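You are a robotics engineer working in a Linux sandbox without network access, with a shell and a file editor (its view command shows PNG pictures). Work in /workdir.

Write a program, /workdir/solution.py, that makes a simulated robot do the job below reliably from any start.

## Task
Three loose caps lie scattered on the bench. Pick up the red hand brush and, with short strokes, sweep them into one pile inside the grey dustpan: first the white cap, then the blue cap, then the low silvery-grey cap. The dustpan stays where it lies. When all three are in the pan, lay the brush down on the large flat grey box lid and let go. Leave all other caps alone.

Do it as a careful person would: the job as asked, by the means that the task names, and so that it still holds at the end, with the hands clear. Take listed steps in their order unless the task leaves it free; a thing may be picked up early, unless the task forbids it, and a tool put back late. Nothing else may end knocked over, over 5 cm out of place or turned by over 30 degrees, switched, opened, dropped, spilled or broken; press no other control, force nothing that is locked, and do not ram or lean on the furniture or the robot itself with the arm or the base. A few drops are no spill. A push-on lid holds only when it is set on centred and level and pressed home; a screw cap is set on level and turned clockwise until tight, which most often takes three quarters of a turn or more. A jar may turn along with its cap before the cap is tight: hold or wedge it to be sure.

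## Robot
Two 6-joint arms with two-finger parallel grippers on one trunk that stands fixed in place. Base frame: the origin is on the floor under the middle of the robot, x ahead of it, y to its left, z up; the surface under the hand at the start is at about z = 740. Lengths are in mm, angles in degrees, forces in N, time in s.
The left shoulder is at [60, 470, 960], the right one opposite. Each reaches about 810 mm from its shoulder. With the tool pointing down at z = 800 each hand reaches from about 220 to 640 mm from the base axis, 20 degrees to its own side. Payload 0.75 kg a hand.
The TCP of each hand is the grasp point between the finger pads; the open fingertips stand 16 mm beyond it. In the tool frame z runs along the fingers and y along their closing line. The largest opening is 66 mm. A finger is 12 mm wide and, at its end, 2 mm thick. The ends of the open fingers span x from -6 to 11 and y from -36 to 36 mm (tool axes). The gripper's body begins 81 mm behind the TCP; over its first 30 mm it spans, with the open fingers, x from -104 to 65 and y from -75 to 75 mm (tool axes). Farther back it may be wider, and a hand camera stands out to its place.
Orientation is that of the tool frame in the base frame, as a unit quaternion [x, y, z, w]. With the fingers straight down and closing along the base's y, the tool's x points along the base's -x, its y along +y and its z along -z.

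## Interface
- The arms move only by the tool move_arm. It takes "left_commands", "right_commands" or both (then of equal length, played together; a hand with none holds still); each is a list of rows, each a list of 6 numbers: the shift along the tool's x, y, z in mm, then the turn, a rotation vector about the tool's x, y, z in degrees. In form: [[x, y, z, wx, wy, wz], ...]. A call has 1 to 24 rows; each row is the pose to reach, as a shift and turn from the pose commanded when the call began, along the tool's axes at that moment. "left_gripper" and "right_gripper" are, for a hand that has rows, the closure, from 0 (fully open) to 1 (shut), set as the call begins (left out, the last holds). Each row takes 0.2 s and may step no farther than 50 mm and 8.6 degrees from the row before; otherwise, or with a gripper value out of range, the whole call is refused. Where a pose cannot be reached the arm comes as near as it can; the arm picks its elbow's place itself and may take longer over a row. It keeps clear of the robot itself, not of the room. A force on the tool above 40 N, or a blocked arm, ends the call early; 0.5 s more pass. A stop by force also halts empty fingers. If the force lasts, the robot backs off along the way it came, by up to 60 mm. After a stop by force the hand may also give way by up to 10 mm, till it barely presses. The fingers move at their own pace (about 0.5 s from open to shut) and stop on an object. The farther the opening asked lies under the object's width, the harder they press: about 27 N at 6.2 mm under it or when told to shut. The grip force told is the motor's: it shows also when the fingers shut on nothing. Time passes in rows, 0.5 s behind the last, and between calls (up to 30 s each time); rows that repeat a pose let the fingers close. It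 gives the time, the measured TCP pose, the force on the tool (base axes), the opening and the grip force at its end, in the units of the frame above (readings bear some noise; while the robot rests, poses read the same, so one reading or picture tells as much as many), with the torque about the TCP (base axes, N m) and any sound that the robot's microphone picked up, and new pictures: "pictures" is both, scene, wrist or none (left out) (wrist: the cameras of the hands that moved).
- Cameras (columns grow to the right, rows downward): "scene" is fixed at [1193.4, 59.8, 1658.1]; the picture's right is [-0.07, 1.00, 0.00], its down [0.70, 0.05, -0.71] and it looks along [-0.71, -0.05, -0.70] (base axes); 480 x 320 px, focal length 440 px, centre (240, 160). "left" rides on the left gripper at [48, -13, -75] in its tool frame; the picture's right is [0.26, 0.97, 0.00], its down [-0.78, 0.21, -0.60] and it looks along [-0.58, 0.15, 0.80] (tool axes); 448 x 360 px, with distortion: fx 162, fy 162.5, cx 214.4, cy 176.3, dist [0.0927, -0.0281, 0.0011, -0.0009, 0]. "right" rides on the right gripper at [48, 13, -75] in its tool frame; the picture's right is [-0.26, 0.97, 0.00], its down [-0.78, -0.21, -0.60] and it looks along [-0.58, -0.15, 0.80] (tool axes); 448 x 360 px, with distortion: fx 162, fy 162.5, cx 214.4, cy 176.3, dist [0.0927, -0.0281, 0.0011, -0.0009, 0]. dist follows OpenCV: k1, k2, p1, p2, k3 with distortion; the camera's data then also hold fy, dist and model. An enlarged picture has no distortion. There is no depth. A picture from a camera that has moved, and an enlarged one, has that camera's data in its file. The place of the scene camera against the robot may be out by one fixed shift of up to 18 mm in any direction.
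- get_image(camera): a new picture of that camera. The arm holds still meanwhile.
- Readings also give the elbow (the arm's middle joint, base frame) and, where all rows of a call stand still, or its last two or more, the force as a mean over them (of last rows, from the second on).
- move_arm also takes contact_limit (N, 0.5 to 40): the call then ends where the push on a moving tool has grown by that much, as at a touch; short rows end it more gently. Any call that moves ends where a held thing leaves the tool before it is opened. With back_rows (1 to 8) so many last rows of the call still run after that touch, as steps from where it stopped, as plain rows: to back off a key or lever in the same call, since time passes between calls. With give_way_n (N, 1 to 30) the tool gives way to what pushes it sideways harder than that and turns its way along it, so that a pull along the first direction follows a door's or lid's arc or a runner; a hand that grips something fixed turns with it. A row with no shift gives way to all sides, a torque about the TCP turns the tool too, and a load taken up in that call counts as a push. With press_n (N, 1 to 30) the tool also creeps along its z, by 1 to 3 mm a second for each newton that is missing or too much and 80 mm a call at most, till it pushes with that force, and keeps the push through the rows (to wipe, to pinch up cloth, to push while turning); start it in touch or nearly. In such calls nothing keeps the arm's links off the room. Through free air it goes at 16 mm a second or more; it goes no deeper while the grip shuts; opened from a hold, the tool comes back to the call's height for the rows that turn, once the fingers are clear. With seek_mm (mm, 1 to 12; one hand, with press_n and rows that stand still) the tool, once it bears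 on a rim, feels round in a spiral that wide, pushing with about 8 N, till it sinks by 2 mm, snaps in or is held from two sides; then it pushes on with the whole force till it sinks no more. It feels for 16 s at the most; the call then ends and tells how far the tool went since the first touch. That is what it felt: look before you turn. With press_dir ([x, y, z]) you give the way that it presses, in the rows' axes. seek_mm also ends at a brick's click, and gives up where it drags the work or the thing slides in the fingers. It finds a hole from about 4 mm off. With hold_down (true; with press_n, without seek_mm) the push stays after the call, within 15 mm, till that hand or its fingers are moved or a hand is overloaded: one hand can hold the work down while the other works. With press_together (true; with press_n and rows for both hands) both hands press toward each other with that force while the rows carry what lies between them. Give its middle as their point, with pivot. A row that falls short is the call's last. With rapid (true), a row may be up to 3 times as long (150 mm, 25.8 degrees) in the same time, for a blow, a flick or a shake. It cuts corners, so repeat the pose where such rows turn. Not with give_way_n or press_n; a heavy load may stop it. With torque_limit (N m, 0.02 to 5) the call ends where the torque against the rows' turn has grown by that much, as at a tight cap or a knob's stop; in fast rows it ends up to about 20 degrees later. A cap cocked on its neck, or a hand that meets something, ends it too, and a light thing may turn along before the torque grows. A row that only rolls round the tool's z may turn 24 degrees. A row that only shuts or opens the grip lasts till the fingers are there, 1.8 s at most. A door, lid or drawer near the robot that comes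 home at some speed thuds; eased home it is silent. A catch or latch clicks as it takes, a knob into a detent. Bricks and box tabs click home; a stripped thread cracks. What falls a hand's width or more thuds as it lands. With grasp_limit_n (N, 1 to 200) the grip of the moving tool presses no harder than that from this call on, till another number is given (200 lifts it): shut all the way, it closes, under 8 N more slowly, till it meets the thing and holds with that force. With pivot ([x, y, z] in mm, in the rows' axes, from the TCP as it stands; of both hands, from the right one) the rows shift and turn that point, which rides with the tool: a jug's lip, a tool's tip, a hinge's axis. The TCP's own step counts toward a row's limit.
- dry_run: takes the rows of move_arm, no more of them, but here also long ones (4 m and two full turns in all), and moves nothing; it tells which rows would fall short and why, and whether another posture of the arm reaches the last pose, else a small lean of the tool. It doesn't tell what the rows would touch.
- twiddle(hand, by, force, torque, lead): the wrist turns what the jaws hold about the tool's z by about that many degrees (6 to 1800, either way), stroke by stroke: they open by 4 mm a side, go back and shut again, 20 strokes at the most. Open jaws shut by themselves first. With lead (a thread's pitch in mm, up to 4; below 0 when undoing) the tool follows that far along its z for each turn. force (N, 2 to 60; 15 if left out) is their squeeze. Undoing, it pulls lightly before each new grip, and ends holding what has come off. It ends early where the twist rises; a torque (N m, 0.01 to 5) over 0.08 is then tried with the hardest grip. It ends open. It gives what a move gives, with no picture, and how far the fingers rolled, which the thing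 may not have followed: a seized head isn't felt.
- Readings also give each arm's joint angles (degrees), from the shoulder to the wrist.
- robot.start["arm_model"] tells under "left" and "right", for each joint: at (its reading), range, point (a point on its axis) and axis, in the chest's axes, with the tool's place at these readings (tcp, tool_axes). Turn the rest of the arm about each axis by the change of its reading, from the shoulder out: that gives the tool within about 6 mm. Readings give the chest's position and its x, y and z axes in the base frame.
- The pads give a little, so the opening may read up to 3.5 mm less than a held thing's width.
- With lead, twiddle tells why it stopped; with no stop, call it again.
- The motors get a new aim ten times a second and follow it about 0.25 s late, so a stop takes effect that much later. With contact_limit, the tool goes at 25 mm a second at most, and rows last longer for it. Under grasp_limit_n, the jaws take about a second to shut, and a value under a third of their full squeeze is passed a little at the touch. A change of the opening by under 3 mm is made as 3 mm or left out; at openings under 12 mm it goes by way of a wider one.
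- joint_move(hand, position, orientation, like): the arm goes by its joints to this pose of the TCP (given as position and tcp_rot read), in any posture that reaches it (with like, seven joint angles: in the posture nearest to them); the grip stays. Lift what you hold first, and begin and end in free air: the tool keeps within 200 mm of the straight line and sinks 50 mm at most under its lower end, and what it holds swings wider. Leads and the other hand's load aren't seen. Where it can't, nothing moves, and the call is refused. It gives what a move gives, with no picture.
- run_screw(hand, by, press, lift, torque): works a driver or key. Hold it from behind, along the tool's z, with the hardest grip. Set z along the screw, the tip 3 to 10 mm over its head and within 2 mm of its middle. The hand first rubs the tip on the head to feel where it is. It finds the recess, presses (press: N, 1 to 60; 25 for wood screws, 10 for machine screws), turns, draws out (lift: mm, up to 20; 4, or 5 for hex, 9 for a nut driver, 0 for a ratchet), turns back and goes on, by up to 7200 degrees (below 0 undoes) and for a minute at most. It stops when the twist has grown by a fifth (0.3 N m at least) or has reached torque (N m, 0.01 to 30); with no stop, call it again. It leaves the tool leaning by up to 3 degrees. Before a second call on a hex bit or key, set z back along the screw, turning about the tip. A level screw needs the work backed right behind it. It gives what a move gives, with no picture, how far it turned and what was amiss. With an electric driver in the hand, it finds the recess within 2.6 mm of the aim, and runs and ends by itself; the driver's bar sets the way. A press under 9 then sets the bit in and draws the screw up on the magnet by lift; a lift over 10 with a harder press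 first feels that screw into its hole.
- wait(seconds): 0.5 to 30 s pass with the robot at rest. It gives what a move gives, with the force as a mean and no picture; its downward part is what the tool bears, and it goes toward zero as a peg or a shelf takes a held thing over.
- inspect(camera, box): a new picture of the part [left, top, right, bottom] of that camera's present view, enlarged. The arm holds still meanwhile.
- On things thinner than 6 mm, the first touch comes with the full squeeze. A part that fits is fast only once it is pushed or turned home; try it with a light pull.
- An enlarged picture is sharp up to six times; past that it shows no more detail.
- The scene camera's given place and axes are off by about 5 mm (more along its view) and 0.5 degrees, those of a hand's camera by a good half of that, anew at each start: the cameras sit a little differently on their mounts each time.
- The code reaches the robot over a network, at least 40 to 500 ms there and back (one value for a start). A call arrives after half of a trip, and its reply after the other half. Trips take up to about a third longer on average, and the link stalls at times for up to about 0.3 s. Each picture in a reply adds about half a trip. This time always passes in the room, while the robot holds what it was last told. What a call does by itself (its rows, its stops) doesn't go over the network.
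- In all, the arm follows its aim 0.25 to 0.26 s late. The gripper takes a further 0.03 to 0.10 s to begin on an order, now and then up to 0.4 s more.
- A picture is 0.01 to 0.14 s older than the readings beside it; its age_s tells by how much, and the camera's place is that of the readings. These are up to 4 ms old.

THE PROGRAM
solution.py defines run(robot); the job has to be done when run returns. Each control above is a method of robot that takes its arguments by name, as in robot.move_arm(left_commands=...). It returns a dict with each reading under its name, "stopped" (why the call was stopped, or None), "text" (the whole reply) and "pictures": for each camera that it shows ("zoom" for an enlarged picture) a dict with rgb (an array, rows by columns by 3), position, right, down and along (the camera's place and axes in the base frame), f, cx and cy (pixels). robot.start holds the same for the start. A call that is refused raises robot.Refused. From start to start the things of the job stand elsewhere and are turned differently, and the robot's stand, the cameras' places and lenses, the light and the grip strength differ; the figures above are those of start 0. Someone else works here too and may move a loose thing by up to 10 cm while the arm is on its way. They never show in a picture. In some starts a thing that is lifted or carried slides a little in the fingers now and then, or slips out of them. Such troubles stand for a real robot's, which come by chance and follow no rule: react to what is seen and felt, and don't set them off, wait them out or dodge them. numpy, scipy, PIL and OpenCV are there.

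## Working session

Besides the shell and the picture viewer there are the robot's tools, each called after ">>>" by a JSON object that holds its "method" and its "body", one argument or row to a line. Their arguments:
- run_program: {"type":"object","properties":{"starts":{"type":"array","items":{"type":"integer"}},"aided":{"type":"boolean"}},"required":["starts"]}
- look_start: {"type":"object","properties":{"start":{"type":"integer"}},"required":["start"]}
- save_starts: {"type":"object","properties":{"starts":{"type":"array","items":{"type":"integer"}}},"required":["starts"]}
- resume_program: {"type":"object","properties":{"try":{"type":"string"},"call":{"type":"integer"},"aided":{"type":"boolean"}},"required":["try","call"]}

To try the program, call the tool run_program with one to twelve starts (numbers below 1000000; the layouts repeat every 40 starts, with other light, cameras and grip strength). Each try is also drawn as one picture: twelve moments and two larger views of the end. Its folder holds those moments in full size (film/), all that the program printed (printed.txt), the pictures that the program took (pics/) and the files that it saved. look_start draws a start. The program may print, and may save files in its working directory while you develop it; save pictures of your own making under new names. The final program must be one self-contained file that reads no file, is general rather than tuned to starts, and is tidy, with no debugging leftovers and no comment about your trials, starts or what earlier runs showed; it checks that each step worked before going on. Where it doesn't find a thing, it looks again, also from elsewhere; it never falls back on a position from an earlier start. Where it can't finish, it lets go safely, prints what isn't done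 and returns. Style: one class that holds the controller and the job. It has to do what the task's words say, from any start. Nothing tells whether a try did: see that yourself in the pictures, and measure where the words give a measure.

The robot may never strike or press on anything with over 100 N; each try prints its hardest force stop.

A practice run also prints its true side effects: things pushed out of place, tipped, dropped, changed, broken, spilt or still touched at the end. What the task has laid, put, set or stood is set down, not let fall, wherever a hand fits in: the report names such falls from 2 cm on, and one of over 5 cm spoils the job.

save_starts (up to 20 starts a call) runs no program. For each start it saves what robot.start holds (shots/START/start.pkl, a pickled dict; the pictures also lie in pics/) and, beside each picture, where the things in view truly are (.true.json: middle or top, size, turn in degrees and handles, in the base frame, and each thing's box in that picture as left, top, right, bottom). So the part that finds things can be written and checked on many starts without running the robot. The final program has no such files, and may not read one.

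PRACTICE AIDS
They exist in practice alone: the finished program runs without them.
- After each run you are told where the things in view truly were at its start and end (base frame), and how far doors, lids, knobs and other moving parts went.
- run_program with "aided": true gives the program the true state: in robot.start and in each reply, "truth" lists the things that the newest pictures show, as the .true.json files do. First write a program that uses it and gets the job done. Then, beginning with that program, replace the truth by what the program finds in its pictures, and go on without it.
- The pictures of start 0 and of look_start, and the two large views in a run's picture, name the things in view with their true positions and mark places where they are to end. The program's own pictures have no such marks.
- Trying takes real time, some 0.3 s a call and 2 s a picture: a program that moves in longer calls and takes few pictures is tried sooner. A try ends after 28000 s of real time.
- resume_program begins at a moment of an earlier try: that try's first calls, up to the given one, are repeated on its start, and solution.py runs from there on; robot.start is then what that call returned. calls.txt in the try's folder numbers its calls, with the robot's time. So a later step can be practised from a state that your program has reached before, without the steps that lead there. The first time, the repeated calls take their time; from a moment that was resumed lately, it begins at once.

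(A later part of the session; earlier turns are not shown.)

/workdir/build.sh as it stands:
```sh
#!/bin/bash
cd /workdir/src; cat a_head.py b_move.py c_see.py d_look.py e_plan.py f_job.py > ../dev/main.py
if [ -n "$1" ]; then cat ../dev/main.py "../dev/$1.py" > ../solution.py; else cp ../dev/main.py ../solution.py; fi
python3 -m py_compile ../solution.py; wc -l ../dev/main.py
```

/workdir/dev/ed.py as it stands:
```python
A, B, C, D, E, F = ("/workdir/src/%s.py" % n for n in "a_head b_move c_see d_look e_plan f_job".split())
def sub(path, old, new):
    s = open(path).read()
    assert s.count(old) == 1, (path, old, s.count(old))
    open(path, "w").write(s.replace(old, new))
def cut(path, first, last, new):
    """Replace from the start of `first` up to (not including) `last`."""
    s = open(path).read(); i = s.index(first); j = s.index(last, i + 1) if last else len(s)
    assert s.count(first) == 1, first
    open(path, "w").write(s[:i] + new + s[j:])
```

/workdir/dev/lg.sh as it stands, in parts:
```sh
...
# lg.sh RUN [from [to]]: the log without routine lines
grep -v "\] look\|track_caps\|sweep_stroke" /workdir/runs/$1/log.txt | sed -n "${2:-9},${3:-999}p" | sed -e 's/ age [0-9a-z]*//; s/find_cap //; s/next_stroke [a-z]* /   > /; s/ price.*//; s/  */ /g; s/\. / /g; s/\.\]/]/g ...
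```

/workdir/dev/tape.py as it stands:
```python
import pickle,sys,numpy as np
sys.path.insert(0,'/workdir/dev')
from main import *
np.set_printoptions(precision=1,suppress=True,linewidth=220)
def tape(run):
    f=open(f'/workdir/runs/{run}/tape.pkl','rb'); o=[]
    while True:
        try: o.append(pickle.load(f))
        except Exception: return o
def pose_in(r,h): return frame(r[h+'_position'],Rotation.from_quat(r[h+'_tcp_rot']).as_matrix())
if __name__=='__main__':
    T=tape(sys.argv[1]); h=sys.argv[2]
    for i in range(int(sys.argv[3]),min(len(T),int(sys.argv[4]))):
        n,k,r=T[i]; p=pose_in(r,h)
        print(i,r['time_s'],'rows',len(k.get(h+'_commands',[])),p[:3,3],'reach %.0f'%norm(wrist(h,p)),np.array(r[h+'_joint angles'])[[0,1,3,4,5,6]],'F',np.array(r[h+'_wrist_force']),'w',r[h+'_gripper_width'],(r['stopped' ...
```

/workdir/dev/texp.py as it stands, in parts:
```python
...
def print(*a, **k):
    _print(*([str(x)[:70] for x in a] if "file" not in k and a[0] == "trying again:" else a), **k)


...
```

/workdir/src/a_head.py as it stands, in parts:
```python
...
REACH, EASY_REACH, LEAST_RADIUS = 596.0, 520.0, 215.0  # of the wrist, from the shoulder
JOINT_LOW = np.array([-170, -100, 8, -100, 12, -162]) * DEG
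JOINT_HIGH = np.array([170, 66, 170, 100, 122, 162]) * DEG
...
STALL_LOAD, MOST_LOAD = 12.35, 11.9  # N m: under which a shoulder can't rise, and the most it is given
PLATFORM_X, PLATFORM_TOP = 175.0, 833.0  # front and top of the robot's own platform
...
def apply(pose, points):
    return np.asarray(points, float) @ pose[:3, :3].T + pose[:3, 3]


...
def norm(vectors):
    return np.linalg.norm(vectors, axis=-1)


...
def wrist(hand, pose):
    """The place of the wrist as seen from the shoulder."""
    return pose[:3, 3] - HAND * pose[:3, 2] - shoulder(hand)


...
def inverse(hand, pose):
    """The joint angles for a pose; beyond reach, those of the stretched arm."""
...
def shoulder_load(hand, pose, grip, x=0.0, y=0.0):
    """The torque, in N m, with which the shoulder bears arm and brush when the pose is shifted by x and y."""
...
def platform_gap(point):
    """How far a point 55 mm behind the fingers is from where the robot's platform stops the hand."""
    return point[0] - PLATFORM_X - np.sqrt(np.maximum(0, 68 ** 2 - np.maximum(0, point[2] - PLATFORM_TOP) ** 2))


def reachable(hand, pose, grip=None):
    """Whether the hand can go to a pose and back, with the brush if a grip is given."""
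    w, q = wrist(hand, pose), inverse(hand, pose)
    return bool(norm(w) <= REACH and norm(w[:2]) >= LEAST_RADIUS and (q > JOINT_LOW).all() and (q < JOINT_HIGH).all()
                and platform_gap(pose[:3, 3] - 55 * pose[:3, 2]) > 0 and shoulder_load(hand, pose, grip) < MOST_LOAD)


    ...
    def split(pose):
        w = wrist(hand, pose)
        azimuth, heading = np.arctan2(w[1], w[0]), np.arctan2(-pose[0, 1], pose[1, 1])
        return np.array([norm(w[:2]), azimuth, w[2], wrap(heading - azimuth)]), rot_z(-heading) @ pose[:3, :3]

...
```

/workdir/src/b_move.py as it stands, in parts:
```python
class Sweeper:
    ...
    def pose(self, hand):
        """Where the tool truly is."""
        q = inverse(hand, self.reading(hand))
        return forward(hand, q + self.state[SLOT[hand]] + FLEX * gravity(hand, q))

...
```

>>> {"method": "run_program", "body": {
  "starts": [139,152,121],
  "aided": true
}}

```text
start 139: the program ran to its end; ended at 253 s after 99 calls; force stops 1, the hardest at 40 N; side effects: hand brush is still touched; picture: runs/050_start139/film.png
truly, at the start (base frame, mm): hand brush middle [307.0, -340.0, 779.0], turned 63.0 degrees; ribbed cap middle [592.0, -39.0, 753.0], turned -86.0 degrees; dustpan middle [634.0, 249.0, 772.0], turned 161.0 degrees; ribbed cap middle [384.0, -22.0, 753.0], turned 124.0 degrees; short-shot cap middle [275.0, 93.0, 748.0], turned 25.0 degrees; packing box lid middle [590.0, -290.0, 749.0], turned -90.0 degrees
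truly, at the end (base frame, mm): hand brush middle [323.0, 322.0, 822.0], turned -79.0 degrees; ribbed cap middle [592.0, -39.0, 753.0], turned -86.0 degrees; dustpan middle [634.0, 249.0, 772.0], turned 161.0 degrees; ribbed cap middle [386.0, -35.0, 753.0], turned 122.0 degrees; short-shot cap middle [275.0, 93.0, 748.0], turned 25.0 degrees; packing box lid middle [590.0, -290.0, 749.0], turned -90.0 degrees; marker pen middle [490.0, -650.0, 749.0], turned -70.0 degrees
truly, parts that move: mould cleaner spray button slides from 0 (shut) to 3 (open) mm: -0 at the start, -0 to -0 on the way, -0 at the end
roll_over b[315 245  18] y75 p-0 r90 -> trying again: stopped in row 1 (left hand): the force on the tool passed its limit a
roll_over b[316 246  18] y74 p0 r90 -> no
turn_over b[316 246  18] y74 p0 r90 -> b[329 178  18] y-72 p0 r-90
roll_over b[329 178  18] y-72 p0 r-90 -> b[396 206  69] y-72 p3 r179
turn_over b[396 206  69] y-72 p3 r179 -> b[362 271   0] y89 p0 r0
['  File "solution.py", line 518, in play', '    raise InterruptedError(stopped or "a pose was out of reach")', 'InterruptedError: a pose was out of reach']

start 152: the program ran to its end; ended at 293 s after 106 calls; force stops 0; side effects: hand brush is still touched; picture: runs/050_start152/film.png
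truly, at the start (base frame, mm): hand brush middle [350.0, -178.0, 770.0], turned -116.0 degrees; ribbed cap middle [575.0, -25.0, 753.0], turned -38.0 degrees; dustpan middle [442.0, 395.0, 772.0], turned -16.0 degrees; ribbed cap middle [359.0, 72.0, 753.0], turned -126.0 degrees; short-shot cap middle [229.0, 154.0, 748.0], turned -159.0 degrees; packing box lid middle [540.0, -240.0, 749.0], turned -90.0 degrees
truly, at the end (base frame, mm): hand brush middle [428.0, 170.0, 763.0], turned 3.0 degrees; ribbed cap middle [575.0, -25.0, 753.0], turned -38.0 degrees; dustpan middle [444.0, 403.0, 772.0], turned -14.0 degrees; ribbed cap middle [329.0, 56.0, 753.0], turned -43.0 degrees; short-shot cap middle [229.0, 154.0, 748.0], turned -159.0 degrees; packing box lid middle [512.0, -328.0, 749.0], turned -90.0 degrees; marker pen middle [440.0, -600.0, 749.0], turned -70.0 degrees; sponge middle [540.0, -590.0, 756.0]
truly, parts that move: mould release spray button slides from 0 (shut) to 3 (open) mm: -0 at the start, -0 to -0 on the way, -0 at the end; mould cleaner spray button slides from 0 (shut) to 3 (open) mm: -0 at the start, -0 to -0 on the way, -0 at the end
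turn_over b[ 349 -180   69] y-116 p3 r-179 -> b[ 342 -182    0] y89 p0 r-0
turn_over b[458  91  69] y-13 p3 r179 -> b[473  61   0] y-105 p0 r-0
roll_over b[555 143  18] y-142 p-0 r90 -> no
turn_over b[555 143  18] y-142 p-0 r90 -> trying again: a pose was out of reach
trying again: a pose was out of reach
trying again: a pose was out of reach
trying again: a pose was out of reach
['  File "solution.py", line 1564, in persist', '    raise RuntimeError("too many tries")', 'RuntimeError: too many tries']

start 121: the program ran to its end; ended at 560 s after 193 calls; force stops 0; side effects: none; picture: runs/050_start121/film.png
truly, at the start (base frame, mm): hand brush middle [344.0, -335.0, 779.0], turned 6.0 degrees; ribbed cap middle [593.0, -17.0, 753.0], turned -41.0 degrees; dustpan middle [631.0, 334.0, 772.0], turned 136.0 degrees; ribbed cap middle [430.0, -25.0, 753.0], turned 61.0 degrees; short-shot cap middle [343.0, 98.0, 748.0], turned 144.0 degrees; packing box lid middle [640.0, -290.0, 749.0], turned -90.0 degrees; left bench drawer middle [383.0, 150.0, 616.0], slid to 0.0 (shut 0.0, open 360.0)
truly, at the end (base frame, mm): hand brush middle [519.0, 101.0, 779.0], turned 15.0 degrees; ribbed cap middle [592.0, -20.0, 753.0], turned -41.0 degrees; dustpan middle [630.0, 334.0, 772.0], turned 136.0 degrees; ribbed cap middle [430.0, -25.0, 753.0], turned 61.0 degrees; packing box lid middle [640.0, -290.0, 749.0], turned -90.0 degrees; marker pen middle [540.0, -650.0, 749.0], turned -70.0 degrees
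truly, parts that move: left bench drawer slides from 0 (shut) to 360 (open) mm: 0 at the start, 0 to 0 on the way, 0 at the end; right bench drawer slides from 0 (shut) to 360 (open) mm: 0 at the start, 0 to 0 on the way, 0 at the end
roll_over b[488  84  18] y27 p-0 r-90 -> no
turn_over b[488  84  18] y27 p-0 r-90 -> b[535 203  18] y-19 p-0 r90
roll_over b[535 203  18] y-19 p-0 r90 -> b[512 133  69] y-18 p3 r179
turn_over b[512 133  69] y-18 p3 r179 -> b[514  99   0] y15 p-0 r-0
roll_over b[504 154  18] y-28 p0 r90 -> b[470  88  69] y-25 p3 r-179
turn_over b[470  88  69] y-25 p3 r-179 -> b[500  99   0] y15 p0 r0
roll_over b[527 158  18] y-34 p0 r90 -> b[491  92  69] y-30 p3 r-179
turn_over b[491  92  69] y-30 p3 r-179 -> b[496 101   0] y15 p-0 r-0
turn_over b[493 181  69] y-32 p3 r-179 -> b[519 101   0] y15 p0 r0
```

```bash
cd /workdir/dev; cat > short.py <<'E'
from tape import *
for run in sys.argv[1:]:
    T=tape(run)
    for i,(n,k,r) in enumerate(T):
        for key,v in r.items():
            if "out of reach" in key: h=key.split()[0]; print(run,i,h,len(k[h+"_commands"]),v[v.index(":")+2:][:70],np.round(r[h+"_position"]),np.round(r[h+"_joint angles"]))
E
python3 short.py 050_start139 050_start152; grep -v -E "look|track_caps" ../runs/050_start152/log.txt | cut -c1-118 | tail -24 | head -12
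```

```text
050_start139 98 left 10 joint 6 at its end (1 is at the shoulder); short by 7.0 mm and 5.0 deg [320. 364. 842.] [   0.   -2.    0.  155.   89.   32. -176.]
050_start152 90 left 22 the arm would meet the robot's body; short by 17.0 mm and 1.0 degrees) [304. 179. 788.] [ 60.  21.   0. 124. -41.  29. -87.]
050_start152 95 left 22 the arm would meet the robot's body; short by 20.0 mm and 2.0 degrees) [307. 179. 788.] [ 59.  21.   0. 124. -42.  29. -87.]
050_start152 100 left 22 the arm would meet the robot's body; short by 18.0 mm and 2.0 degrees) [307. 180. 788.] [ 60.  21.   0. 124. -41.  30. -88.]
050_start152 105 left 22 the arm would meet the robot's body; short by 19.0 mm and 2.0 degrees) [306. 181. 788.] [ 60.  21.   0. 124. -41.  29. -88.]
[82 218s] find_brush brush[563 140]/-139/r90/z18 e[ 32 -34]/3.0
roll_over
turn_over
    83 left [532. 328. 232.] F [-19.2, 1.5, -3.1] b[555 143  18] y-142 p-0 r90 w 65.5 
[83 222s] check_brush left True brush[563 139]/-139/r90/z18 e[ 32 -35]/3.1
    84 left [600. 262. 126.] F [-26.2, 9.9, -1.3] b[555 143  18] y-142 p-0 r90 w 43.5 
    85 left [606. 261.  21.] F [2.1, -0.8, 8.6] b[555 143  18] y-142 p-0 r90 w 43.2 
    86 left [607. 259.  21.] F [-12.5, 3.7, 5.9] b[556 142  18] y-143 p0 r90 w 22.0 
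    87 left [496. 304. 346.] F [-6.7, 2.5, -4.6] b[531 263 214] y94 p84 r-36 w 22.0 
    88 left [497. 304. 347.] F [4.4, -1.3, 2.9] b[534 264 214] y92 p84 r-40 w 21.5 
    89 left [478. 180. 320.] F [0.5, -1.6, 3.5] b[531 125 199] y9 p64 r-81 w 21.5 
    91 left [303. 185.  50.] F [3.0, -4.4, -10.6] b[422 129  22] y3 p2 r-88 w 21.5 
```

```bash
cd /workdir/dev && python3 - <<'E'
from ed import *
sub(A,'''    w, q = wrist(hand, pose), inverse(hand, pose)
    return bool(norm(w) <= REACH and norm(w[:2]) >= LEAST_RADIUS and (q > JOINT_LOW).all() and (q < JOINT_HIGH).all()
                and platform_gap(pose[:3, 3] - 55 * pose[:3, 2]) > 0 and shoulder_load(hand, pose, grip) < MOST_LOAD)
''','''    w, q, corner = wrist(hand, pose), inverse(hand, pose), apply(pose, (-104, 0, -81))
    return bool(norm(w) <= REACH and norm(w[:2]) >= LEAST_RADIUS and (q > JOINT_LOW).all() and (q < JOINT_HIGH).all()
                and platform_gap(pose[:3, 3] - 55 * pose[:3, 2]) > 0 and shoulder_load(hand, pose, grip) < MOST_LOAD
                and (corner[0] > PLATFORM_X + 12 or corner[2] > PLATFORM_TOP + 12))
''')
E
cd ..; ./build.sh dbg; cat dev/offline.py dev/lay.py
```

```text
1592 ../dev/main.py
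import sys,time,pickle; sys.path.insert(0,'/workdir/dev')
from main import *
from common import load
from plantest import LEFT,FRONT
np.set_printoptions(precision=1,suppress=True,linewidth=200)
def truth(tr):
    g=lambda k:[t for t in tr if t['name']==k]; o={}
    r=sorted(g('ribbed cap'),key=lambda c:-c['centre'][0])+g('short-shot cap')
    for n,c in zip(CAPS,r): o[n]=np.array([*c['centre'][:2],0])
    p=g('dustpan')[0]; a=p['yaw']*DEG; o['pan']=np.array([*(p['centre'][:2]+171.5*way(a)[:2]),a+np.pi])
    for n,k in(('lid','packing box lid'),('brush','hand brush')): p=g(k)[0]; o[n]=np.array([*p['centre'][:2],p['yaw']*DEG])
    return o
def setup(n):
    d,t=load(n); s=Sweeper(Record(start=d)); tr=truth(t); tr['bench']=np.array([min(FRONT[n],tr['grey'][0]-16),LEFT[n],0])
    for k,v in tr.items(): s.state[SLOT[k]]=[*v[:2],BENCH,v[2],0,0]; s.found.add(k)
    for h in SIDE: s.view_of(h)
    return s
def simulate(n,noise=3,show=False):
    s=setup(n); rng=np.random.default_rng(n); o=f'{n:2d}'; t=time.time()
    for name in CAPS:
        k=0; first=None
        try:
            while k<40:
                st=s.next_stroke(name)
                if st is None: break
                if first is None: first=st.price
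                L=st.length
                if st.mounts: L=st.gap+FLICK_TO/np.cos(st.direction-s.state[SLOT['pan']][3]) if st.gap<LIP_GAP+10 else st.gap-LIP_GAP
                if show: print(name,s.spot_of(name)[:2],local(s.pose_of('pan'),s.spot_of(name))[:2],'turn %d L %d'%(wrap(st.direction-s.state[SLOT['pan']][3])/DEG,L),st.hold/[1,1,DEG,DEG],st.mounts,round(st.price,1))
                s.state[SLOT[name]][:3]+=L*way(st.direction)+np.r_[rng.normal(0,noise,2),0]; k+=1
        except RuntimeError as e: o+=f' | {name} FAIL after {k}'; break
        s.swept.append(name); o+=f' | {k:2d} ({first:3.0f}) {local(s.pose_of("pan"),s.spot_of(name))[:2].round()}'
    print(o,f'{time.time()-t:.0f}s',flush=True)
if __name__=='__main__':
    for n in sys.argv[1:]: simulate(int(n.strip('v')),show='v' in n)
from offline import *
from PIL import Image, ImageDraw
def draw(s, n, S=0.42, extra=None):
    W, H = int(1250*S), int(900*S); im = Image.new("RGB", (W, H), "white"); d = ImageDraw.Draw(im)
    P = lambda p: ((p[1] + 550) * S, (p[0]) * S)
    b = s.spot_of("bench")
    d.polygon([P((b[0], -550)), P((b[0], b[1])), P((b[0]+715, b[1])), P((b[0]+715, -550))], fill=(225,225,225))
    d.polygon([P((0,-550)),P((0,600)),P((175,600)),P((175,-550))], fill=(120,120,120))
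    def box(pose, x0,x1,y0,y1,c): d.polygon([P(p) for p in apply(pose, [(x0,y0,0),(x1,y0,0),(x1,y1,0),(x0,y1,0)])], fill=c, outline="black")
    box(s.pose_of("lid"), -159,159,-119,119,(190,190,200)); pan=s.pose_of("pan")
    box(pan,0,219,-122,122,(170,170,170)); box(pan,0,46,-122,122,(90,90,90)); box(pan,219,343,-12,12,(170,170,170))
    box(s.pose_of("brush"),-142,142,-11,11,"red"); box(s.pose_of("brush"),-28,142,-18,18,"red")
    for k,c in zip(CAPS,("white","blue","grey")):
        x,y=P(s.spot_of(k)); d.ellipse([x-29*S,y-29*S,x+29*S,y+29*S],fill=c,outline="black")
    for h in SIDE:
        x,y=P(shoulder(h))
        for r in (590,850): d.ellipse([x-r*S,y-r*S,x+r*S,y+r*S],outline="green" if h=="left" else "orange")
    d.text((5,5),str(n),fill="yellow")
    if extra: extra(d,P)
    return im
if __name__=="__main__":
    ns=[int(a) for a in sys.argv[1:]]; ims=[draw(setup(n),n) for n in ns]; w,h=ims[0].size
    o=Image.new("RGB",(3*w,h*((len(ns)+2)//3)),"white")
    for i,im in enumerate(ims): o.paste(im,(i%3*w,i//3*h))
    o.save("/workdir/pics/z.png")
    for n in ns:
        s=setup(n); print(n,"pan",s.state[SLOT["pan"]][[0,1]],round(wrap(s.state[SLOT["pan"]][3])/DEG),"bench",s.spot_of("bench")[:2],*[s.spot_of(k)[:2] for k in CAPS])
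```

```bash
cd /workdir/dev && OMP_NUM_THREADS=1 python3 lay.py 4 10 31 33 24 37
```

```text
4 pan [652.5 444.4] -118 bench [226. 496.] [526. -41.] [400.  10.] [264.  94.]
10 pan [728.3 466. ] -121 bench [226. 480.] [593.  33.] [450.  10.] [345. 107.]
31 pan [611.7 435.8] -102 bench [178. 444.] [ 636. -111.] [400. -40.] [225.  39.]
33 pan [633.9 548.8] -95 bench [230. 556.] [615.  75.] [430.  73.] [397. 164.]
24 pan [608.2 304.7] -66 bench [218. 364.] [ 661. -135.] [ 432. -140.] [323. -49.]
37 pan [649.4 301.1] -136 bench [184. 412.] [ 619. -124.] [ 402. -101.] [263. -11.]
```

View /workdir/pics/z.png

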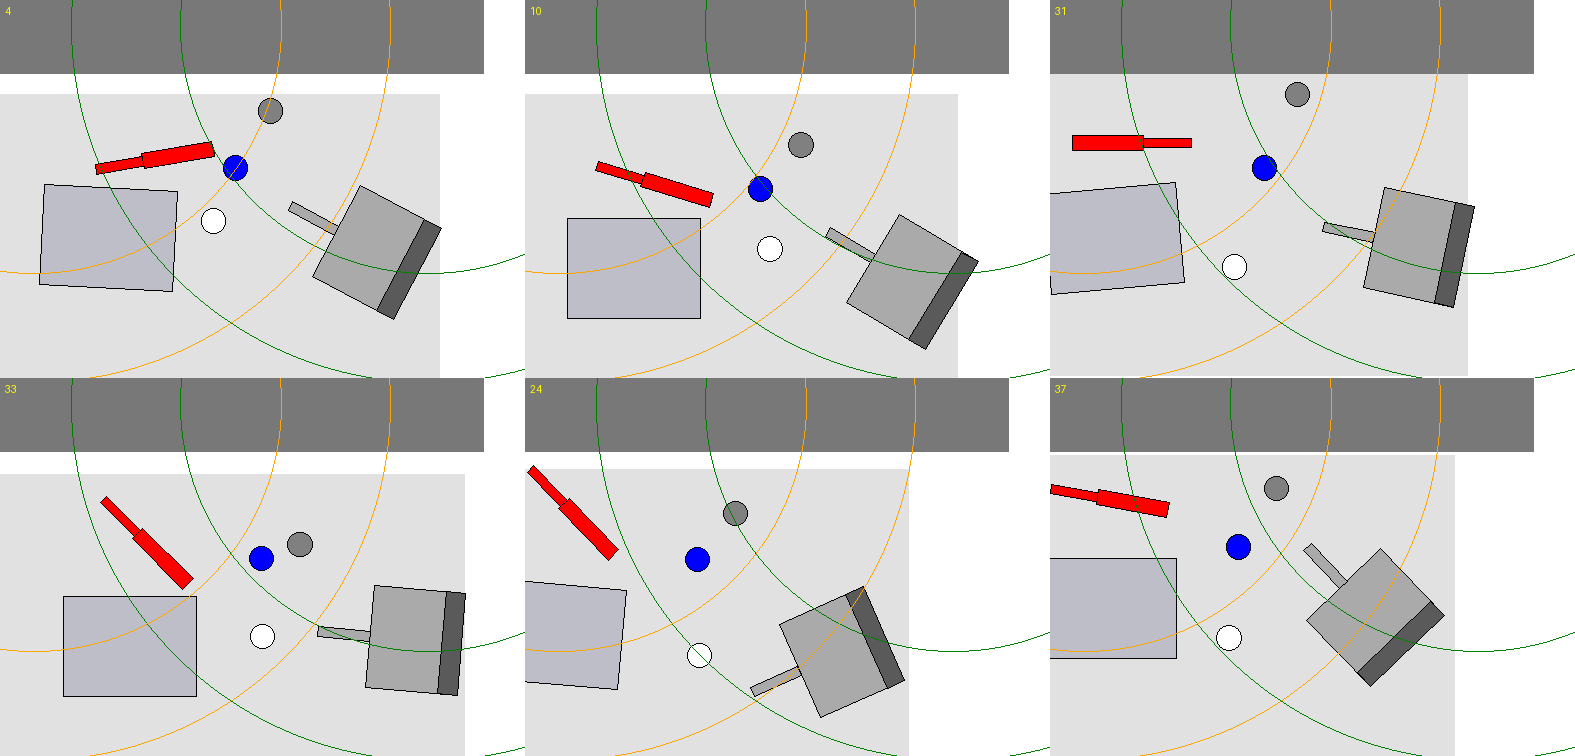

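>>> {"method": "run_program", "body": {
  "starts": [205,215,217,218,229,235,236,232,202,221,222,223],
  "aided": true
}}

```text
start 205: the program ran to its end; ended at 867 s after 278 calls; force stops 0; side effects: none; picture: runs/051_start205/film.png
truly, at the start (base frame, mm): hand brush middle [254.0, -257.0, 779.0], turned -87.0 degrees; ribbed cap middle [623.0, -106.0, 753.0], turned 93.0 degrees; dustpan middle [584.0, 315.0, 772.0], turned -33.0 degrees; ribbed cap middle [411.0, 12.0, 753.0], turned 108.0 degrees; short-shot cap middle [247.0, 86.0, 748.0], turned 105.0 degrees; packing box lid middle [480.0, -322.0, 749.0], turned 162.0 degrees
truly, at the end (base frame, mm): hand brush middle [476.0, -322.0, 797.0], turned 177.0 degrees; ribbed cap middle [636.0, 364.0, 757.0], turned 130.0 degrees; dustpan middle [584.0, 315.0, 772.0], turned -33.0 degrees; ribbed cap middle [678.0, 326.0, 757.0], turned 54.0 degrees; short-shot cap middle [659.0, 272.0, 753.0], turned 39.0 degrees; packing box lid middle [480.0, -322.0, 749.0], turned 162.0 degrees; marker pen middle [490.0, -650.0, 749.0], turned -70.0 degrees; sponge middle [590.0, -640.0, 756.0]
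truly, parts that move: right bench drawer slides from 0 (shut) to 360 (open) mm: 0 at the start, 0 to 0 on the way, 0 at the end; mould cleaner spray button slides from 0 (shut) to 3 (open) mm: -0 at the start, -0 to -0 on the way, -0 at the end
calls 278 swept 3 laid True wall 753

start 215: the program ran to its end; ended at 602 s after 223 calls; force stops 0; side effects: none; picture: runs/051_start215/film.png
truly, at the start (base frame, mm): hand brush middle [277.0, -456.0, 779.0], turned 77.0 degrees; ribbed cap middle [618.0, -53.0, 753.0], turned -43.0 degrees; dustpan middle [593.0, 197.0, 772.0], turned 159.0 degrees; ribbed cap middle [413.0, -63.0, 753.0], turned -178.0 degrees; short-shot cap middle [346.0, 17.0, 748.0], turned -176.0 degrees; packing box lid middle [590.0, -390.0, 749.0], turned -90.0 degrees
truly, at the end (base frame, mm): hand brush middle [585.0, -381.0, 797.0], turned 105.0 degrees; ribbed cap middle [566.0, 216.0, 757.0], turned 15.0 degrees; dustpan middle [593.0, 197.0, 772.0], turned 159.0 degrees; ribbed cap middle [517.0, 184.0, 757.0], turned -165.0 degrees; short-shot cap middle [515.0, 241.0, 753.0], turned 176.0 degrees; packing box lid middle [590.0, -390.0, 749.0], turned -90.0 degrees; marker pen middle [490.0, -750.0, 749.0], turned -70.0 degrees
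truly, parts that move: mould cleaner spray button slides from 0 (shut) to 3 (open) mm: -0 at the start, -0 to -0 on the way, -0 at the end; right bench drawer slides from 0 (shut) to 360 (open) mm: 0 at the start, 0 to 0 on the way, 0 at the end; mould release spray button slides from 0 (shut) to 3 (open) mm: -0 at the start, -0 to -0 on the way, -0 at the end; power off button slides from 0 (shut) to 3 (open) mm: -0 at the start, -0 to -0 on the way, -0 at the end
calls 223 swept 3 laid True wall 490

start 217: the program ran to its end; ended at 821 s after 269 calls; force stops 0; side effects: hand brush on the floor; hand brush was dropped, not set down; picture: runs/051_start217/film.png
truly, at the start (base frame, mm): hand brush middle [341.0, -376.0, 779.0], turned 96.0 degrees; ribbed cap middle [604.0, -28.0, 753.0], turned 45.0 degrees; dustpan middle [507.0, 246.0, 772.0], turned 109.0 degrees; ribbed cap middle [354.0, -10.0, 753.0], turned 174.0 degrees; short-shot cap middle [280.0, 60.0, 748.0], turned -90.0 degrees; packing box lid middle [540.0, -340.0, 749.0], turned -90.0 degrees; mould cleaner spray button middle [800.0, -245.0, 929.0], slid to -0.0 (shut 0.0, open 3.0)
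truly, at the end (base frame, mm): ribbed cap middle [365.0, 419.0, 753.0], turned 57.0 degrees; dustpan middle [508.0, 249.0, 772.0], turned 108.0 degrees; ribbed cap middle [354.0, -10.0, 753.0], turned 174.0 degrees; short-shot cap middle [280.0, 60.0, 748.0], turned -90.0 degrees; packing box lid middle [540.0, -340.0, 749.0], turned -90.0 degrees; marker pen middle [440.0, -700.0, 749.0], turned -70.0 degrees; sponge middle [540.0, -690.0, 756.0]
truly, parts that move: mould cleaner spray button slides from 0 (shut) to 3 (open) mm: -0 at the start, -0 to -0 on the way, -0 at the end; emergency stop button slides from 0 (shut) to 6 (open) mm: 0 at the start, 0 to 0 on the way, 0 at the end; mould release spray button slides from 0 (shut) to 3 (open) mm: -0 at the start, -0 to -0 on the way, -0 at the end; rust guard spray button slides from 0 (shut) to 3 (open) mm: -0 at the start, -0 to -0 on the way, -0 at the end
trying again: the brush isn't where it was
stopping: not found: brush; not done: the white cap isn't in the pan, the blue cap isn't in the pan, the grey cap isn't in the pan, the brush isn't on the lid
calls 269 swept 0 laid False wall 703

start 218: the program ran to its end; ended at 914 s after 328 calls; force stops 0; side effects: none; picture: runs/051_start218/film.png
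truly, at the start (base frame, mm): hand brush middle [246.0, -210.0, 779.0], turned 75.0 degrees; ribbed cap middle [566.0, -70.0, 753.0], turned -7.0 degrees; dustpan middle [548.0, 266.0, 772.0], turned 7.0 degrees; ribbed cap middle [354.0, 15.0, 753.0], turned 27.0 degrees; short-shot cap middle [281.0, 115.0, 748.0], turned 63.0 degrees; packing box lid middle [540.0, -290.0, 749.0], turned -90.0 degrees
truly, at the end (base frame, mm): hand brush middle [340.0, 465.0, 770.0], turned -159.0 degrees; ribbed cap middle [227.0, 303.0, 753.0], turned 22.0 degrees; dustpan middle [548.0, 266.0, 772.0], turned 7.0 degrees; ribbed cap middle [308.0, 75.0, 753.0], turned 79.0 degrees; short-shot cap middle [268.0, 143.0, 748.0], turned 64.0 degrees; packing box lid middle [540.0, -290.0, 749.0], turned -90.0 degrees; marker pen middle [440.0, -650.0, 749.0], turned -70.0 degrees; sponge middle [540.0, -640.0, 756.0]
truly, parts that move: mould cleaner spray button slides from 0 (shut) to 3 (open) mm: -0 at the start, -0 to -0 on the way, -0 at the end; mould release spray button slides from 0 (shut) to 3 (open) mm: -0 at the start, -0 to -0 on the way, -0 at the end
trying again: the brush isn't where it was
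trying again: a pose was out of reach
trying again: the brush isn't where it was
trying again: the brush isn't where it was
stopping: too many tries; not done: the white cap isn't in the pan, the blue cap isn't in the pan, the grey cap isn't in the pan, the brush isn't on the lid
calls 326 swept 0 laid False wall 1036

start 229: the program ran to its end; ended at 568 s after 210 calls; force stops 0; side effects: none; picture: runs/051_start229/film.png
truly, at the start (base frame, mm): hand brush middle [327.0, -217.0, 779.0], turned -86.0 degrees; ribbed cap middle [639.0, -80.0, 753.0], turned 114.0 degrees; dustpan middle [679.0, 266.0, 772.0], turned 174.0 degrees; ribbed cap middle [413.0, 7.0, 753.0], turned -140.0 degrees; short-shot cap middle [342.0, 103.0, 748.0], turned -65.0 degrees; packing box lid middle [584.0, -324.0, 749.0], turned -88.0 degrees; left bench drawer middle [333.0, 150.0, 616.0], slid to 0.0 (shut 0.0, open 360.0)
truly, at the end (base frame, mm): hand brush middle [583.0, -319.0, 797.0], turned 109.0 degrees; ribbed cap middle [655.0, 278.0, 757.0], turned 111.0 degrees; dustpan middle [680.0, 266.0, 772.0], turned 174.0 degrees; ribbed cap middle [620.0, 218.0, 757.0], turned -165.0 degrees; short-shot cap middle [599.0, 270.0, 753.0], turned -82.0 degrees; packing box lid middle [584.0, -324.0, 749.0], turned -88.0 degrees; marker pen middle [490.0, -650.0, 749.0], turned -70.0 degrees; sponge middle [590.0, -640.0, 756.0]
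truly, parts that move: left bench drawer slides from 0 (shut) to 360 (open) mm: 0 at the start, 0 to 0 on the way, 0 at the end; mould cleaner spray button slides from 0 (shut) to 3 (open) mm: -0 at the start, -0 to -0 on the way, -0 at the end; rust guard spray button slides from 0 (shut) to 3 (open) mm: -0 at the start, -0 to -0 on the way, -0 at the end
calls 210 swept 3 laid True wall 468

start 235: the program ran to its end; ended at 162 s after 59 calls; force stops 0; side effects: none; picture: runs/051_start235/film.png
truly, at the start (base frame, mm): hand brush middle [294.0, -236.0, 779.0], turned 106.0 degrees; ribbed cap middle [593.0, -123.0, 753.0], turned -153.0 degrees; dustpan middle [494.0, 307.0, 772.0], turned -20.0 degrees; ribbed cap middle [350.0, -40.0, 753.0], turned -90.0 degrees; short-shot cap middle [264.0, 50.0, 748.0], turned -140.0 degrees; packing box lid middle [540.0, -340.0, 749.0], turned -90.0 degrees
truly, at the end (base frame, mm): hand brush middle [545.0, 39.0, 779.0], turned -16.0 degrees; ribbed cap middle [638.0, -113.0, 753.0], turned 176.0 degrees; dustpan middle [494.0, 307.0, 772.0], turned -20.0 degrees; ribbed cap middle [350.0, -40.0, 753.0], turned -90.0 degrees; short-shot cap middle [264.0, 50.0, 748.0], turned -140.0 degrees; packing box lid middle [540.0, -340.0, 749.0], turned -90.0 degrees; marker pen middle [440.0, -700.0, 749.0], turned -70.0 degrees; sponge middle [540.0, -690.0, 756.0]
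truly, parts that move: mould cleaner spray button slides from 0 (shut) to 3 (open) mm: -0 at the start, -0 to -0 on the way, -0 at the end
stopping: the brush can't take the white cap to the pan's mouth; not done: the white cap isn't in the pan, the blue cap isn't in the pan, the grey cap isn't in the pan, the brush isn't on the lid
calls 59 swept 0 laid False wall 163

start 236: the program ran to its end; ended at 698 s after 252 calls; force stops 0; side effects: none; picture: runs/051_start236/film.png
truly, at the start (base frame, mm): hand brush middle [287.0, -445.0, 779.0], turned 103.0 degrees; ribbed cap middle [600.0, -70.0, 753.0], turned -57.0 degrees; dustpan middle [463.0, 285.0, 772.0], turned -175.0 degrees; ribbed cap middle [340.0, -50.0, 753.0], turned 121.0 degrees; short-shot cap middle [247.0, 55.0, 748.0], turned -6.0 degrees; packing box lid middle [513.0, -355.0, 749.0], turned -80.0 degrees; mould cleaner spray button middle [800.0, -245.0, 929.0], slid to -0.0 (shut 0.0, open 3.0); spare wear plate middle [730.0, -370.0, 751.0], turned -90.0 degrees
truly, at the end (base frame, mm): hand brush middle [511.0, -346.0, 797.0], turned 116.0 degrees; ribbed cap middle [434.0, 274.0, 757.0], turned -54.0 degrees; dustpan middle [471.0, 285.0, 772.0], turned -175.0 degrees; ribbed cap middle [428.0, 215.0, 757.0], turned 86.0 degrees; short-shot cap middle [377.0, 242.0, 753.0], turned 11.0 degrees; packing box lid middle [513.0, -355.0, 749.0], turned -80.0 degrees; marker pen middle [440.0, -700.0, 749.0], turned -70.0 degrees; sponge middle [540.0, -690.0, 756.0]
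truly, parts that move: mould cleaner spray button slides from 0 (shut) to 3 (open) mm: -0 at the start, -0 to -0 on the way, -0 at the end; mould release spray button slides from 0 (shut) to 3 (open) mm: -0 at the start, -0 to -0 on the way, -0 at the end; emergency stop button slides from 0 (shut) to 6 (open) mm: 0 at the start, 0 to 0 on the way, 0 at the end
trying again: the brush isn't where it was
calls 252 swept 3 laid True wall 591

start 232: the program ran to its end; ended at 859 s after 282 calls; force stops 0; side effects: none; picture: runs/051_start232/film.png
truly, at the start (base frame, mm): hand brush middle [350.0, -178.0, 770.0], turned -116.0 degrees; ribbed cap middle [575.0, -25.0, 753.0], turned -38.0 degrees; dustpan middle [442.0, 395.0, 772.0], turned -16.0 degrees; ribbed cap middle [359.0, 72.0, 753.0], turned -126.0 degrees; short-shot cap middle [229.0, 154.0, 748.0], turned -159.0 degrees; packing box lid middle [540.0, -240.0, 749.0], turned -90.0 degrees
truly, at the end (base frame, mm): hand brush middle [539.0, -240.0, 797.0], turned 105.0 degrees; ribbed cap middle [476.0, 393.0, 757.0], turned -88.0 degrees; dustpan middle [439.0, 395.0, 772.0], turned -15.0 degrees; ribbed cap middle [502.0, 444.0, 757.0], turned -142.0 degrees; short-shot cap middle [533.0, 396.0, 753.0], turned -173.0 degrees; packing box lid middle [540.0, -240.0, 749.0], turned -90.0 degrees; marker pen middle [440.0, -600.0, 749.0], turned -70.0 degrees; sponge middle [540.0, -590.0, 756.0]
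truly, parts that move: mould release spray button slides from 0 (shut) to 3 (open) mm: -0 at the start, -0 to -0 on the way, -0 at the end; mould cleaner spray button slides from 0 (shut) to 3 (open) mm: -0 at the start, -0 to -0 on the way, -0 at the end
trying again: the brush left the hand
calls 282 swept 3 laid True wall 652

start 202: the program ran to its end; ended at 667 s after 245 calls; force stops 0; side effects: none; picture: runs/051_start202/film.png
truly, at the start (base frame, mm): hand brush middle [279.0, -293.0, 779.0], turned 63.0 degrees; ribbed cap middle [568.0, -47.0, 753.0], turned 175.0 degrees; dustpan middle [626.0, 219.0, 772.0], turned 151.0 degrees; ribbed cap middle [390.0, -55.0, 753.0], turned -3.0 degrees; short-shot cap middle [231.0, 39.0, 748.0], turned -165.0 degrees; packing box lid middle [555.0, -273.0, 749.0], turned -88.0 degrees
truly, at the end (base frame, mm): hand brush middle [553.0, -266.0, 797.0], turned 108.0 degrees; ribbed cap middle [614.0, 245.0, 757.0], turned -147.0 degrees; dustpan middle [628.0, 218.0, 772.0], turned 150.0 degrees; ribbed cap middle [557.0, 227.0, 757.0], turned -18.0 degrees; short-shot cap middle [571.0, 282.0, 753.0], turned -152.0 degrees; packing box lid middle [555.0, -273.0, 749.0], turned -88.0 degrees; marker pen middle [490.0, -700.0, 749.0], turned -70.0 degrees
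truly, parts that move: right bench drawer slides from 0 (shut) to 360 (open) mm: 0 at the start, 0 to 0 on the way, 0 at the end; mould cleaner spray button slides from 0 (shut) to 3 (open) mm: -0 at the start, -0 to -0 on the way, -0 at the end; mould release spray button slides from 0 (shut) to 3 (open) mm: -0 at the start, -0 to -0 on the way, -0 at the end
calls 245 swept 3 laid True wall 547

start 221: the program ran to its end; ended at 501 s after 157 calls; force stops 0; side effects: none; picture: runs/051_start221/film.png
truly, at the start (base frame, mm): hand brush middle [328.0, -228.0, 779.0], turned 104.0 degrees; ribbed cap middle [610.0, 97.0, 753.0], turned -142.0 degrees; dustpan middle [551.0, 448.0, 772.0], turned 176.0 degrees; ribbed cap middle [334.0, 55.0, 753.0], turned -105.0 degrees; short-shot cap middle [344.0, 168.0, 748.0], turned -177.0 degrees; packing box lid middle [522.0, -320.0, 749.0], turned 88.0 degrees
truly, at the end (base frame, mm): hand brush middle [522.0, -312.0, 797.0], turned 106.0 degrees; ribbed cap middle [529.0, 438.0, 757.0], turned -128.0 degrees; dustpan middle [554.0, 448.0, 772.0], turned 177.0 degrees; ribbed cap middle [482.0, 405.0, 757.0], turned -109.0 degrees; short-shot cap middle [470.0, 461.0, 753.0], turned -173.0 degrees; packing box lid middle [522.0, -320.0, 749.0], turned 88.0 degrees; marker pen middle [440.0, -600.0, 749.0], turned -70.0 degrees; sponge middle [540.0, -590.0, 756.0]
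truly, parts that move: mould release spray button slides from 0 (shut) to 3 (open) mm: -0 at the start, -0 to -0 on the way, -0 at the end; mould cleaner spray button slides from 0 (shut) to 3 (open) mm: -0 at the start, -0 to -0 on the way, -0 at the end; rust guard spray button slides from 0 (shut) to 3 (open) mm: -0 at the start, -0 to -0 on the way, -0 at the end
calls 157 swept 3 laid True wall 428

start 222: the program ran to its end; ended at 392 s after 135 calls; force stops 0; side effects: none; picture: runs/051_start222/film.png
truly, at the start (base frame, mm): hand brush middle [424.0, -251.0, 779.0], turned -97.0 degrees; ribbed cap middle [584.0, 71.0, 753.0], turned 178.0 degrees; dustpan middle [616.0, 387.0, 772.0], turned -160.0 degrees; ribbed cap middle [410.0, 91.0, 753.0], turned -116.0 degrees; short-shot cap middle [310.0, 151.0, 748.0], turned 83.0 degrees; packing box lid middle [590.0, -240.0, 749.0], turned -90.0 degrees; left bench drawer middle [333.0, 200.0, 616.0], slid to 0.0 (shut 0.0, open 360.0)
truly, at the end (base frame, mm): hand brush middle [586.0, -237.0, 797.0], turned 106.0 degrees; ribbed cap middle [586.0, 388.0, 757.0], turned -168.0 degrees; dustpan middle [620.0, 388.0, 772.0], turned -159.0 degrees; ribbed cap middle [568.0, 329.0, 757.0], turned -125.0 degrees; short-shot cap middle [531.0, 373.0, 753.0], turned 33.0 degrees; packing box lid middle [590.0, -240.0, 749.0], turned -90.0 degrees; marker pen middle [490.0, -600.0, 749.0], turned -70.0 degrees; sponge middle [590.0, -590.0, 756.0]
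truly, parts that move: left bench drawer slides from 0 (shut) to 360 (open) mm: 0 at the start, 0 to 0 on the way, 0 at the end; right bench drawer slides from 0 (shut) to 360 (open) mm: 0 at the start, 0 to 0 on the way, 0 at the end; mould cleaner spray button slides from 0 (shut) to 3 (open) mm: -0 at the start, -0 to -0 on the way, -0 at the end
calls 135 swept 3 laid True wall 354

start 223: the program ran to its end; ended at 666 s after 257 calls; force stops 0; side effects: none; picture: runs/051_start223/film.png
truly, at the start (base frame, mm): hand brush middle [361.0, -357.0, 779.0], turned 1.0 degrees; ribbed cap middle [597.0, 28.0, 753.0], turned 48.0 degrees; dustpan middle [688.0, 329.0, 772.0], turned 134.0 degrees; ribbed cap middle [433.0, -5.0, 753.0], turned 146.0 degrees; short-shot cap middle [315.0, 100.0, 748.0], turned 93.0 degrees; packing box lid middle [640.0, -290.0, 749.0], turned -90.0 degrees
truly, at the end (base frame, mm): hand brush middle [633.0, -291.0, 797.0], turned -119.0 degrees; ribbed cap middle [676.0, 355.0, 757.0], turned 62.0 degrees; dustpan middle [688.0, 329.0, 772.0], turned 134.0 degrees; ribbed cap middle [619.0, 358.0, 757.0], turned 134.0 degrees; short-shot cap middle [645.0, 410.0, 753.0], turned 81.0 degrees; packing box lid middle [640.0, -290.0, 749.0], turned -90.0 degrees; marker pen middle [540.0, -650.0, 749.0], turned -70.0 degrees
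truly, parts that move: right bench drawer slides from 0 (shut) to 360 (open) mm: 0 at the start, 0 to 0 on the way, 0 at the end; left bench drawer slides from 0 (shut) to 360 (open) mm: 0 at the start, 0 to 0 on the way, 0 at the end; mould cleaner spray button slides from 0 (shut) to 3 (open) mm: -0 at the start, -0 to -0 on the way, -0 at the end
calls 257 swept 3 laid True wall 539
```

```bash
cd /workdir; cat dev/lg.sh; f(){ grep -v -E "\] (look|track_caps|sweep_stroke|search_brush)" runs/051_start$1/log.txt | sed -E 's/np.float64//g; s/ +/ /g; s/next_stroke //; s/find_cap //; s/pan\[[^]]*\]\/-?[0-9]+ e\[[^]]*\]\/-?[0-9.]+ age [0-9a-z]+ //' | cut -c1-125; }; f 235 | sed -n 10,60p; echo; f 217 | grep -n -E "take|put|check_b|find_b|raised" | head -50
```

```text
#!/bin/bash
# lg.sh RUN [from [to]]: the log without routine lines
grep -v "\] look\|track_caps\|sweep_stroke" /workdir/runs/$1/log.txt | sed -n "${2:-9},${3:-999}p" | sed -e 's/ age [0-9a-z]*//; s/find_cap //; s/next_stroke [a-z]* /   > /; s/ price.*//; s/  */ /g; s/\. / /g; s/\.\]/]/g' | cut -c1-150
[9 43s] check_brush right True brush[ 291 -238]/106/r0/z-0 e[-3 -2]/-0.0
[13 52s] take right w 33.9 drop []
[26 73s] put brush[ 320 -140]/-105/r0/z0 e[-4 1]/0.0
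[28 81s] check_brush left True brush[ 320 -141]/-105/r0/z-2 e[-4 0]/-0.4
[32 90s] take left w 21.3 drop [(-7.0)]
[33 93s] white[ 589 -123] e[-4 0] slide 1.0 w 21.3
[33 93s] white at [-64.9 372. ] dir 25 turn -135 L 35.0 hold [ 1. 116. 3. 0.] price 40.5
[36 108s] white[ 610 -119] e[-5 0] slide 2.0 w 21.6 OFF along -14 side -6
[36 108s] white at [-84. 361.8] dir 33 turn -128 L 25.0 hold [ 1. 116. 3. 0.] price 46.6
[39 119s] white[ 623 -117] e[-4 0] slide 3.0 w 21.6 OFF along -13 side -5
[39 119s] white at [-95.3 355.1] dir 33 turn -128 L 20.0 hold [ 1. 116. 3. 14.] price 57.5
[42 129s] white[ 635 -115] e[-3 -2] slide 2.0 w 21.6 OFF along -9 side -5
[43 134s] find_pan pan[651 247]/160 e[-5 -1]/0.2
[44 138s] white[ 635 -118] e[-3 -5] slide 5.0 w 21.6
[44 138s] raised the brush can't take the white cap to th
[57 156s] put brush[540 40]/-15/r0/z0 e[-5 1]/1.0

10:[9 42s] check_brush right True brush[ 339 -378]/96/r0/z-0 e[-2 -2]/0.3
11:[13 51s] take right w 35.6 drop []
12:[26 74s] put brush[ 320 -140]/-105/r0/z0 e[-1 3]/1.0
13:[28 82s] check_brush left True brush[ 317 -144]/-106/r0/z0 e[-4 -1]/0.0
14:[32 92s] take left w 21.6 drop [(-13.0)]
24:[53 156s] put brush[460 20]/-30/r0/z0 e[-11 -1]/-2.0
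25:[54 158s] check_brush left True brush[467 20]/-27/r0/z0 e[-4 -1]/0.5
26:[58 166s] take left w 21.6 drop [(-1.0)]
49:[102 309s] put brush[660 380]/-75/r0/z0 e[-13 2]/1.0
50:[103 313s] check_brush left True brush[666 383]/-76/r0/z0 e[-7 5]/0.0
51:[107 322s] take left w 21.6 drop [(-8.0)]
60:[131 399s] put brush[ 320 -140]/-105/r0/z0 e[-5 4]/-1.0
61:[132 403s] check_brush left True brush[ 322 -143]/-104/r0/z1 e[-3 1]/0.3
62:[136 412s] take left w 21.6 drop [(-14.0)]
65:[150 442s] put brush[660 380]/-75/r0/z0 e[-14 2]/-0.0
66:[151 446s] check_brush left True brush[666 381]/-75/r0/z1 e[-8 3]/0.1
67:[155 454s] take left w 21.6 drop [(-4.0)]
74:[173 503s] put brush[660 380]/-75/r0/z0 e[-12 1]/-3.0
75:[174 507s] check_brush left True brush[664 382]/-72/r0/z0 e[-8 3]/0.3
76:[178 516s] take left w 21.6 drop [(-1.0)]
103:[243 713s] put brush[680 380]/-45/r0/z0 e[352 73]/-37.0
104:[244 715s] check_brush left False brush[680 380]/-45/r0/z0 e[352 73]/-37.0
105:[244 715s] take raised the brush isn't where it was
106:[267 809s] survey raised not found: brush
107:[267 809s] find_brush raised not found: brush
```

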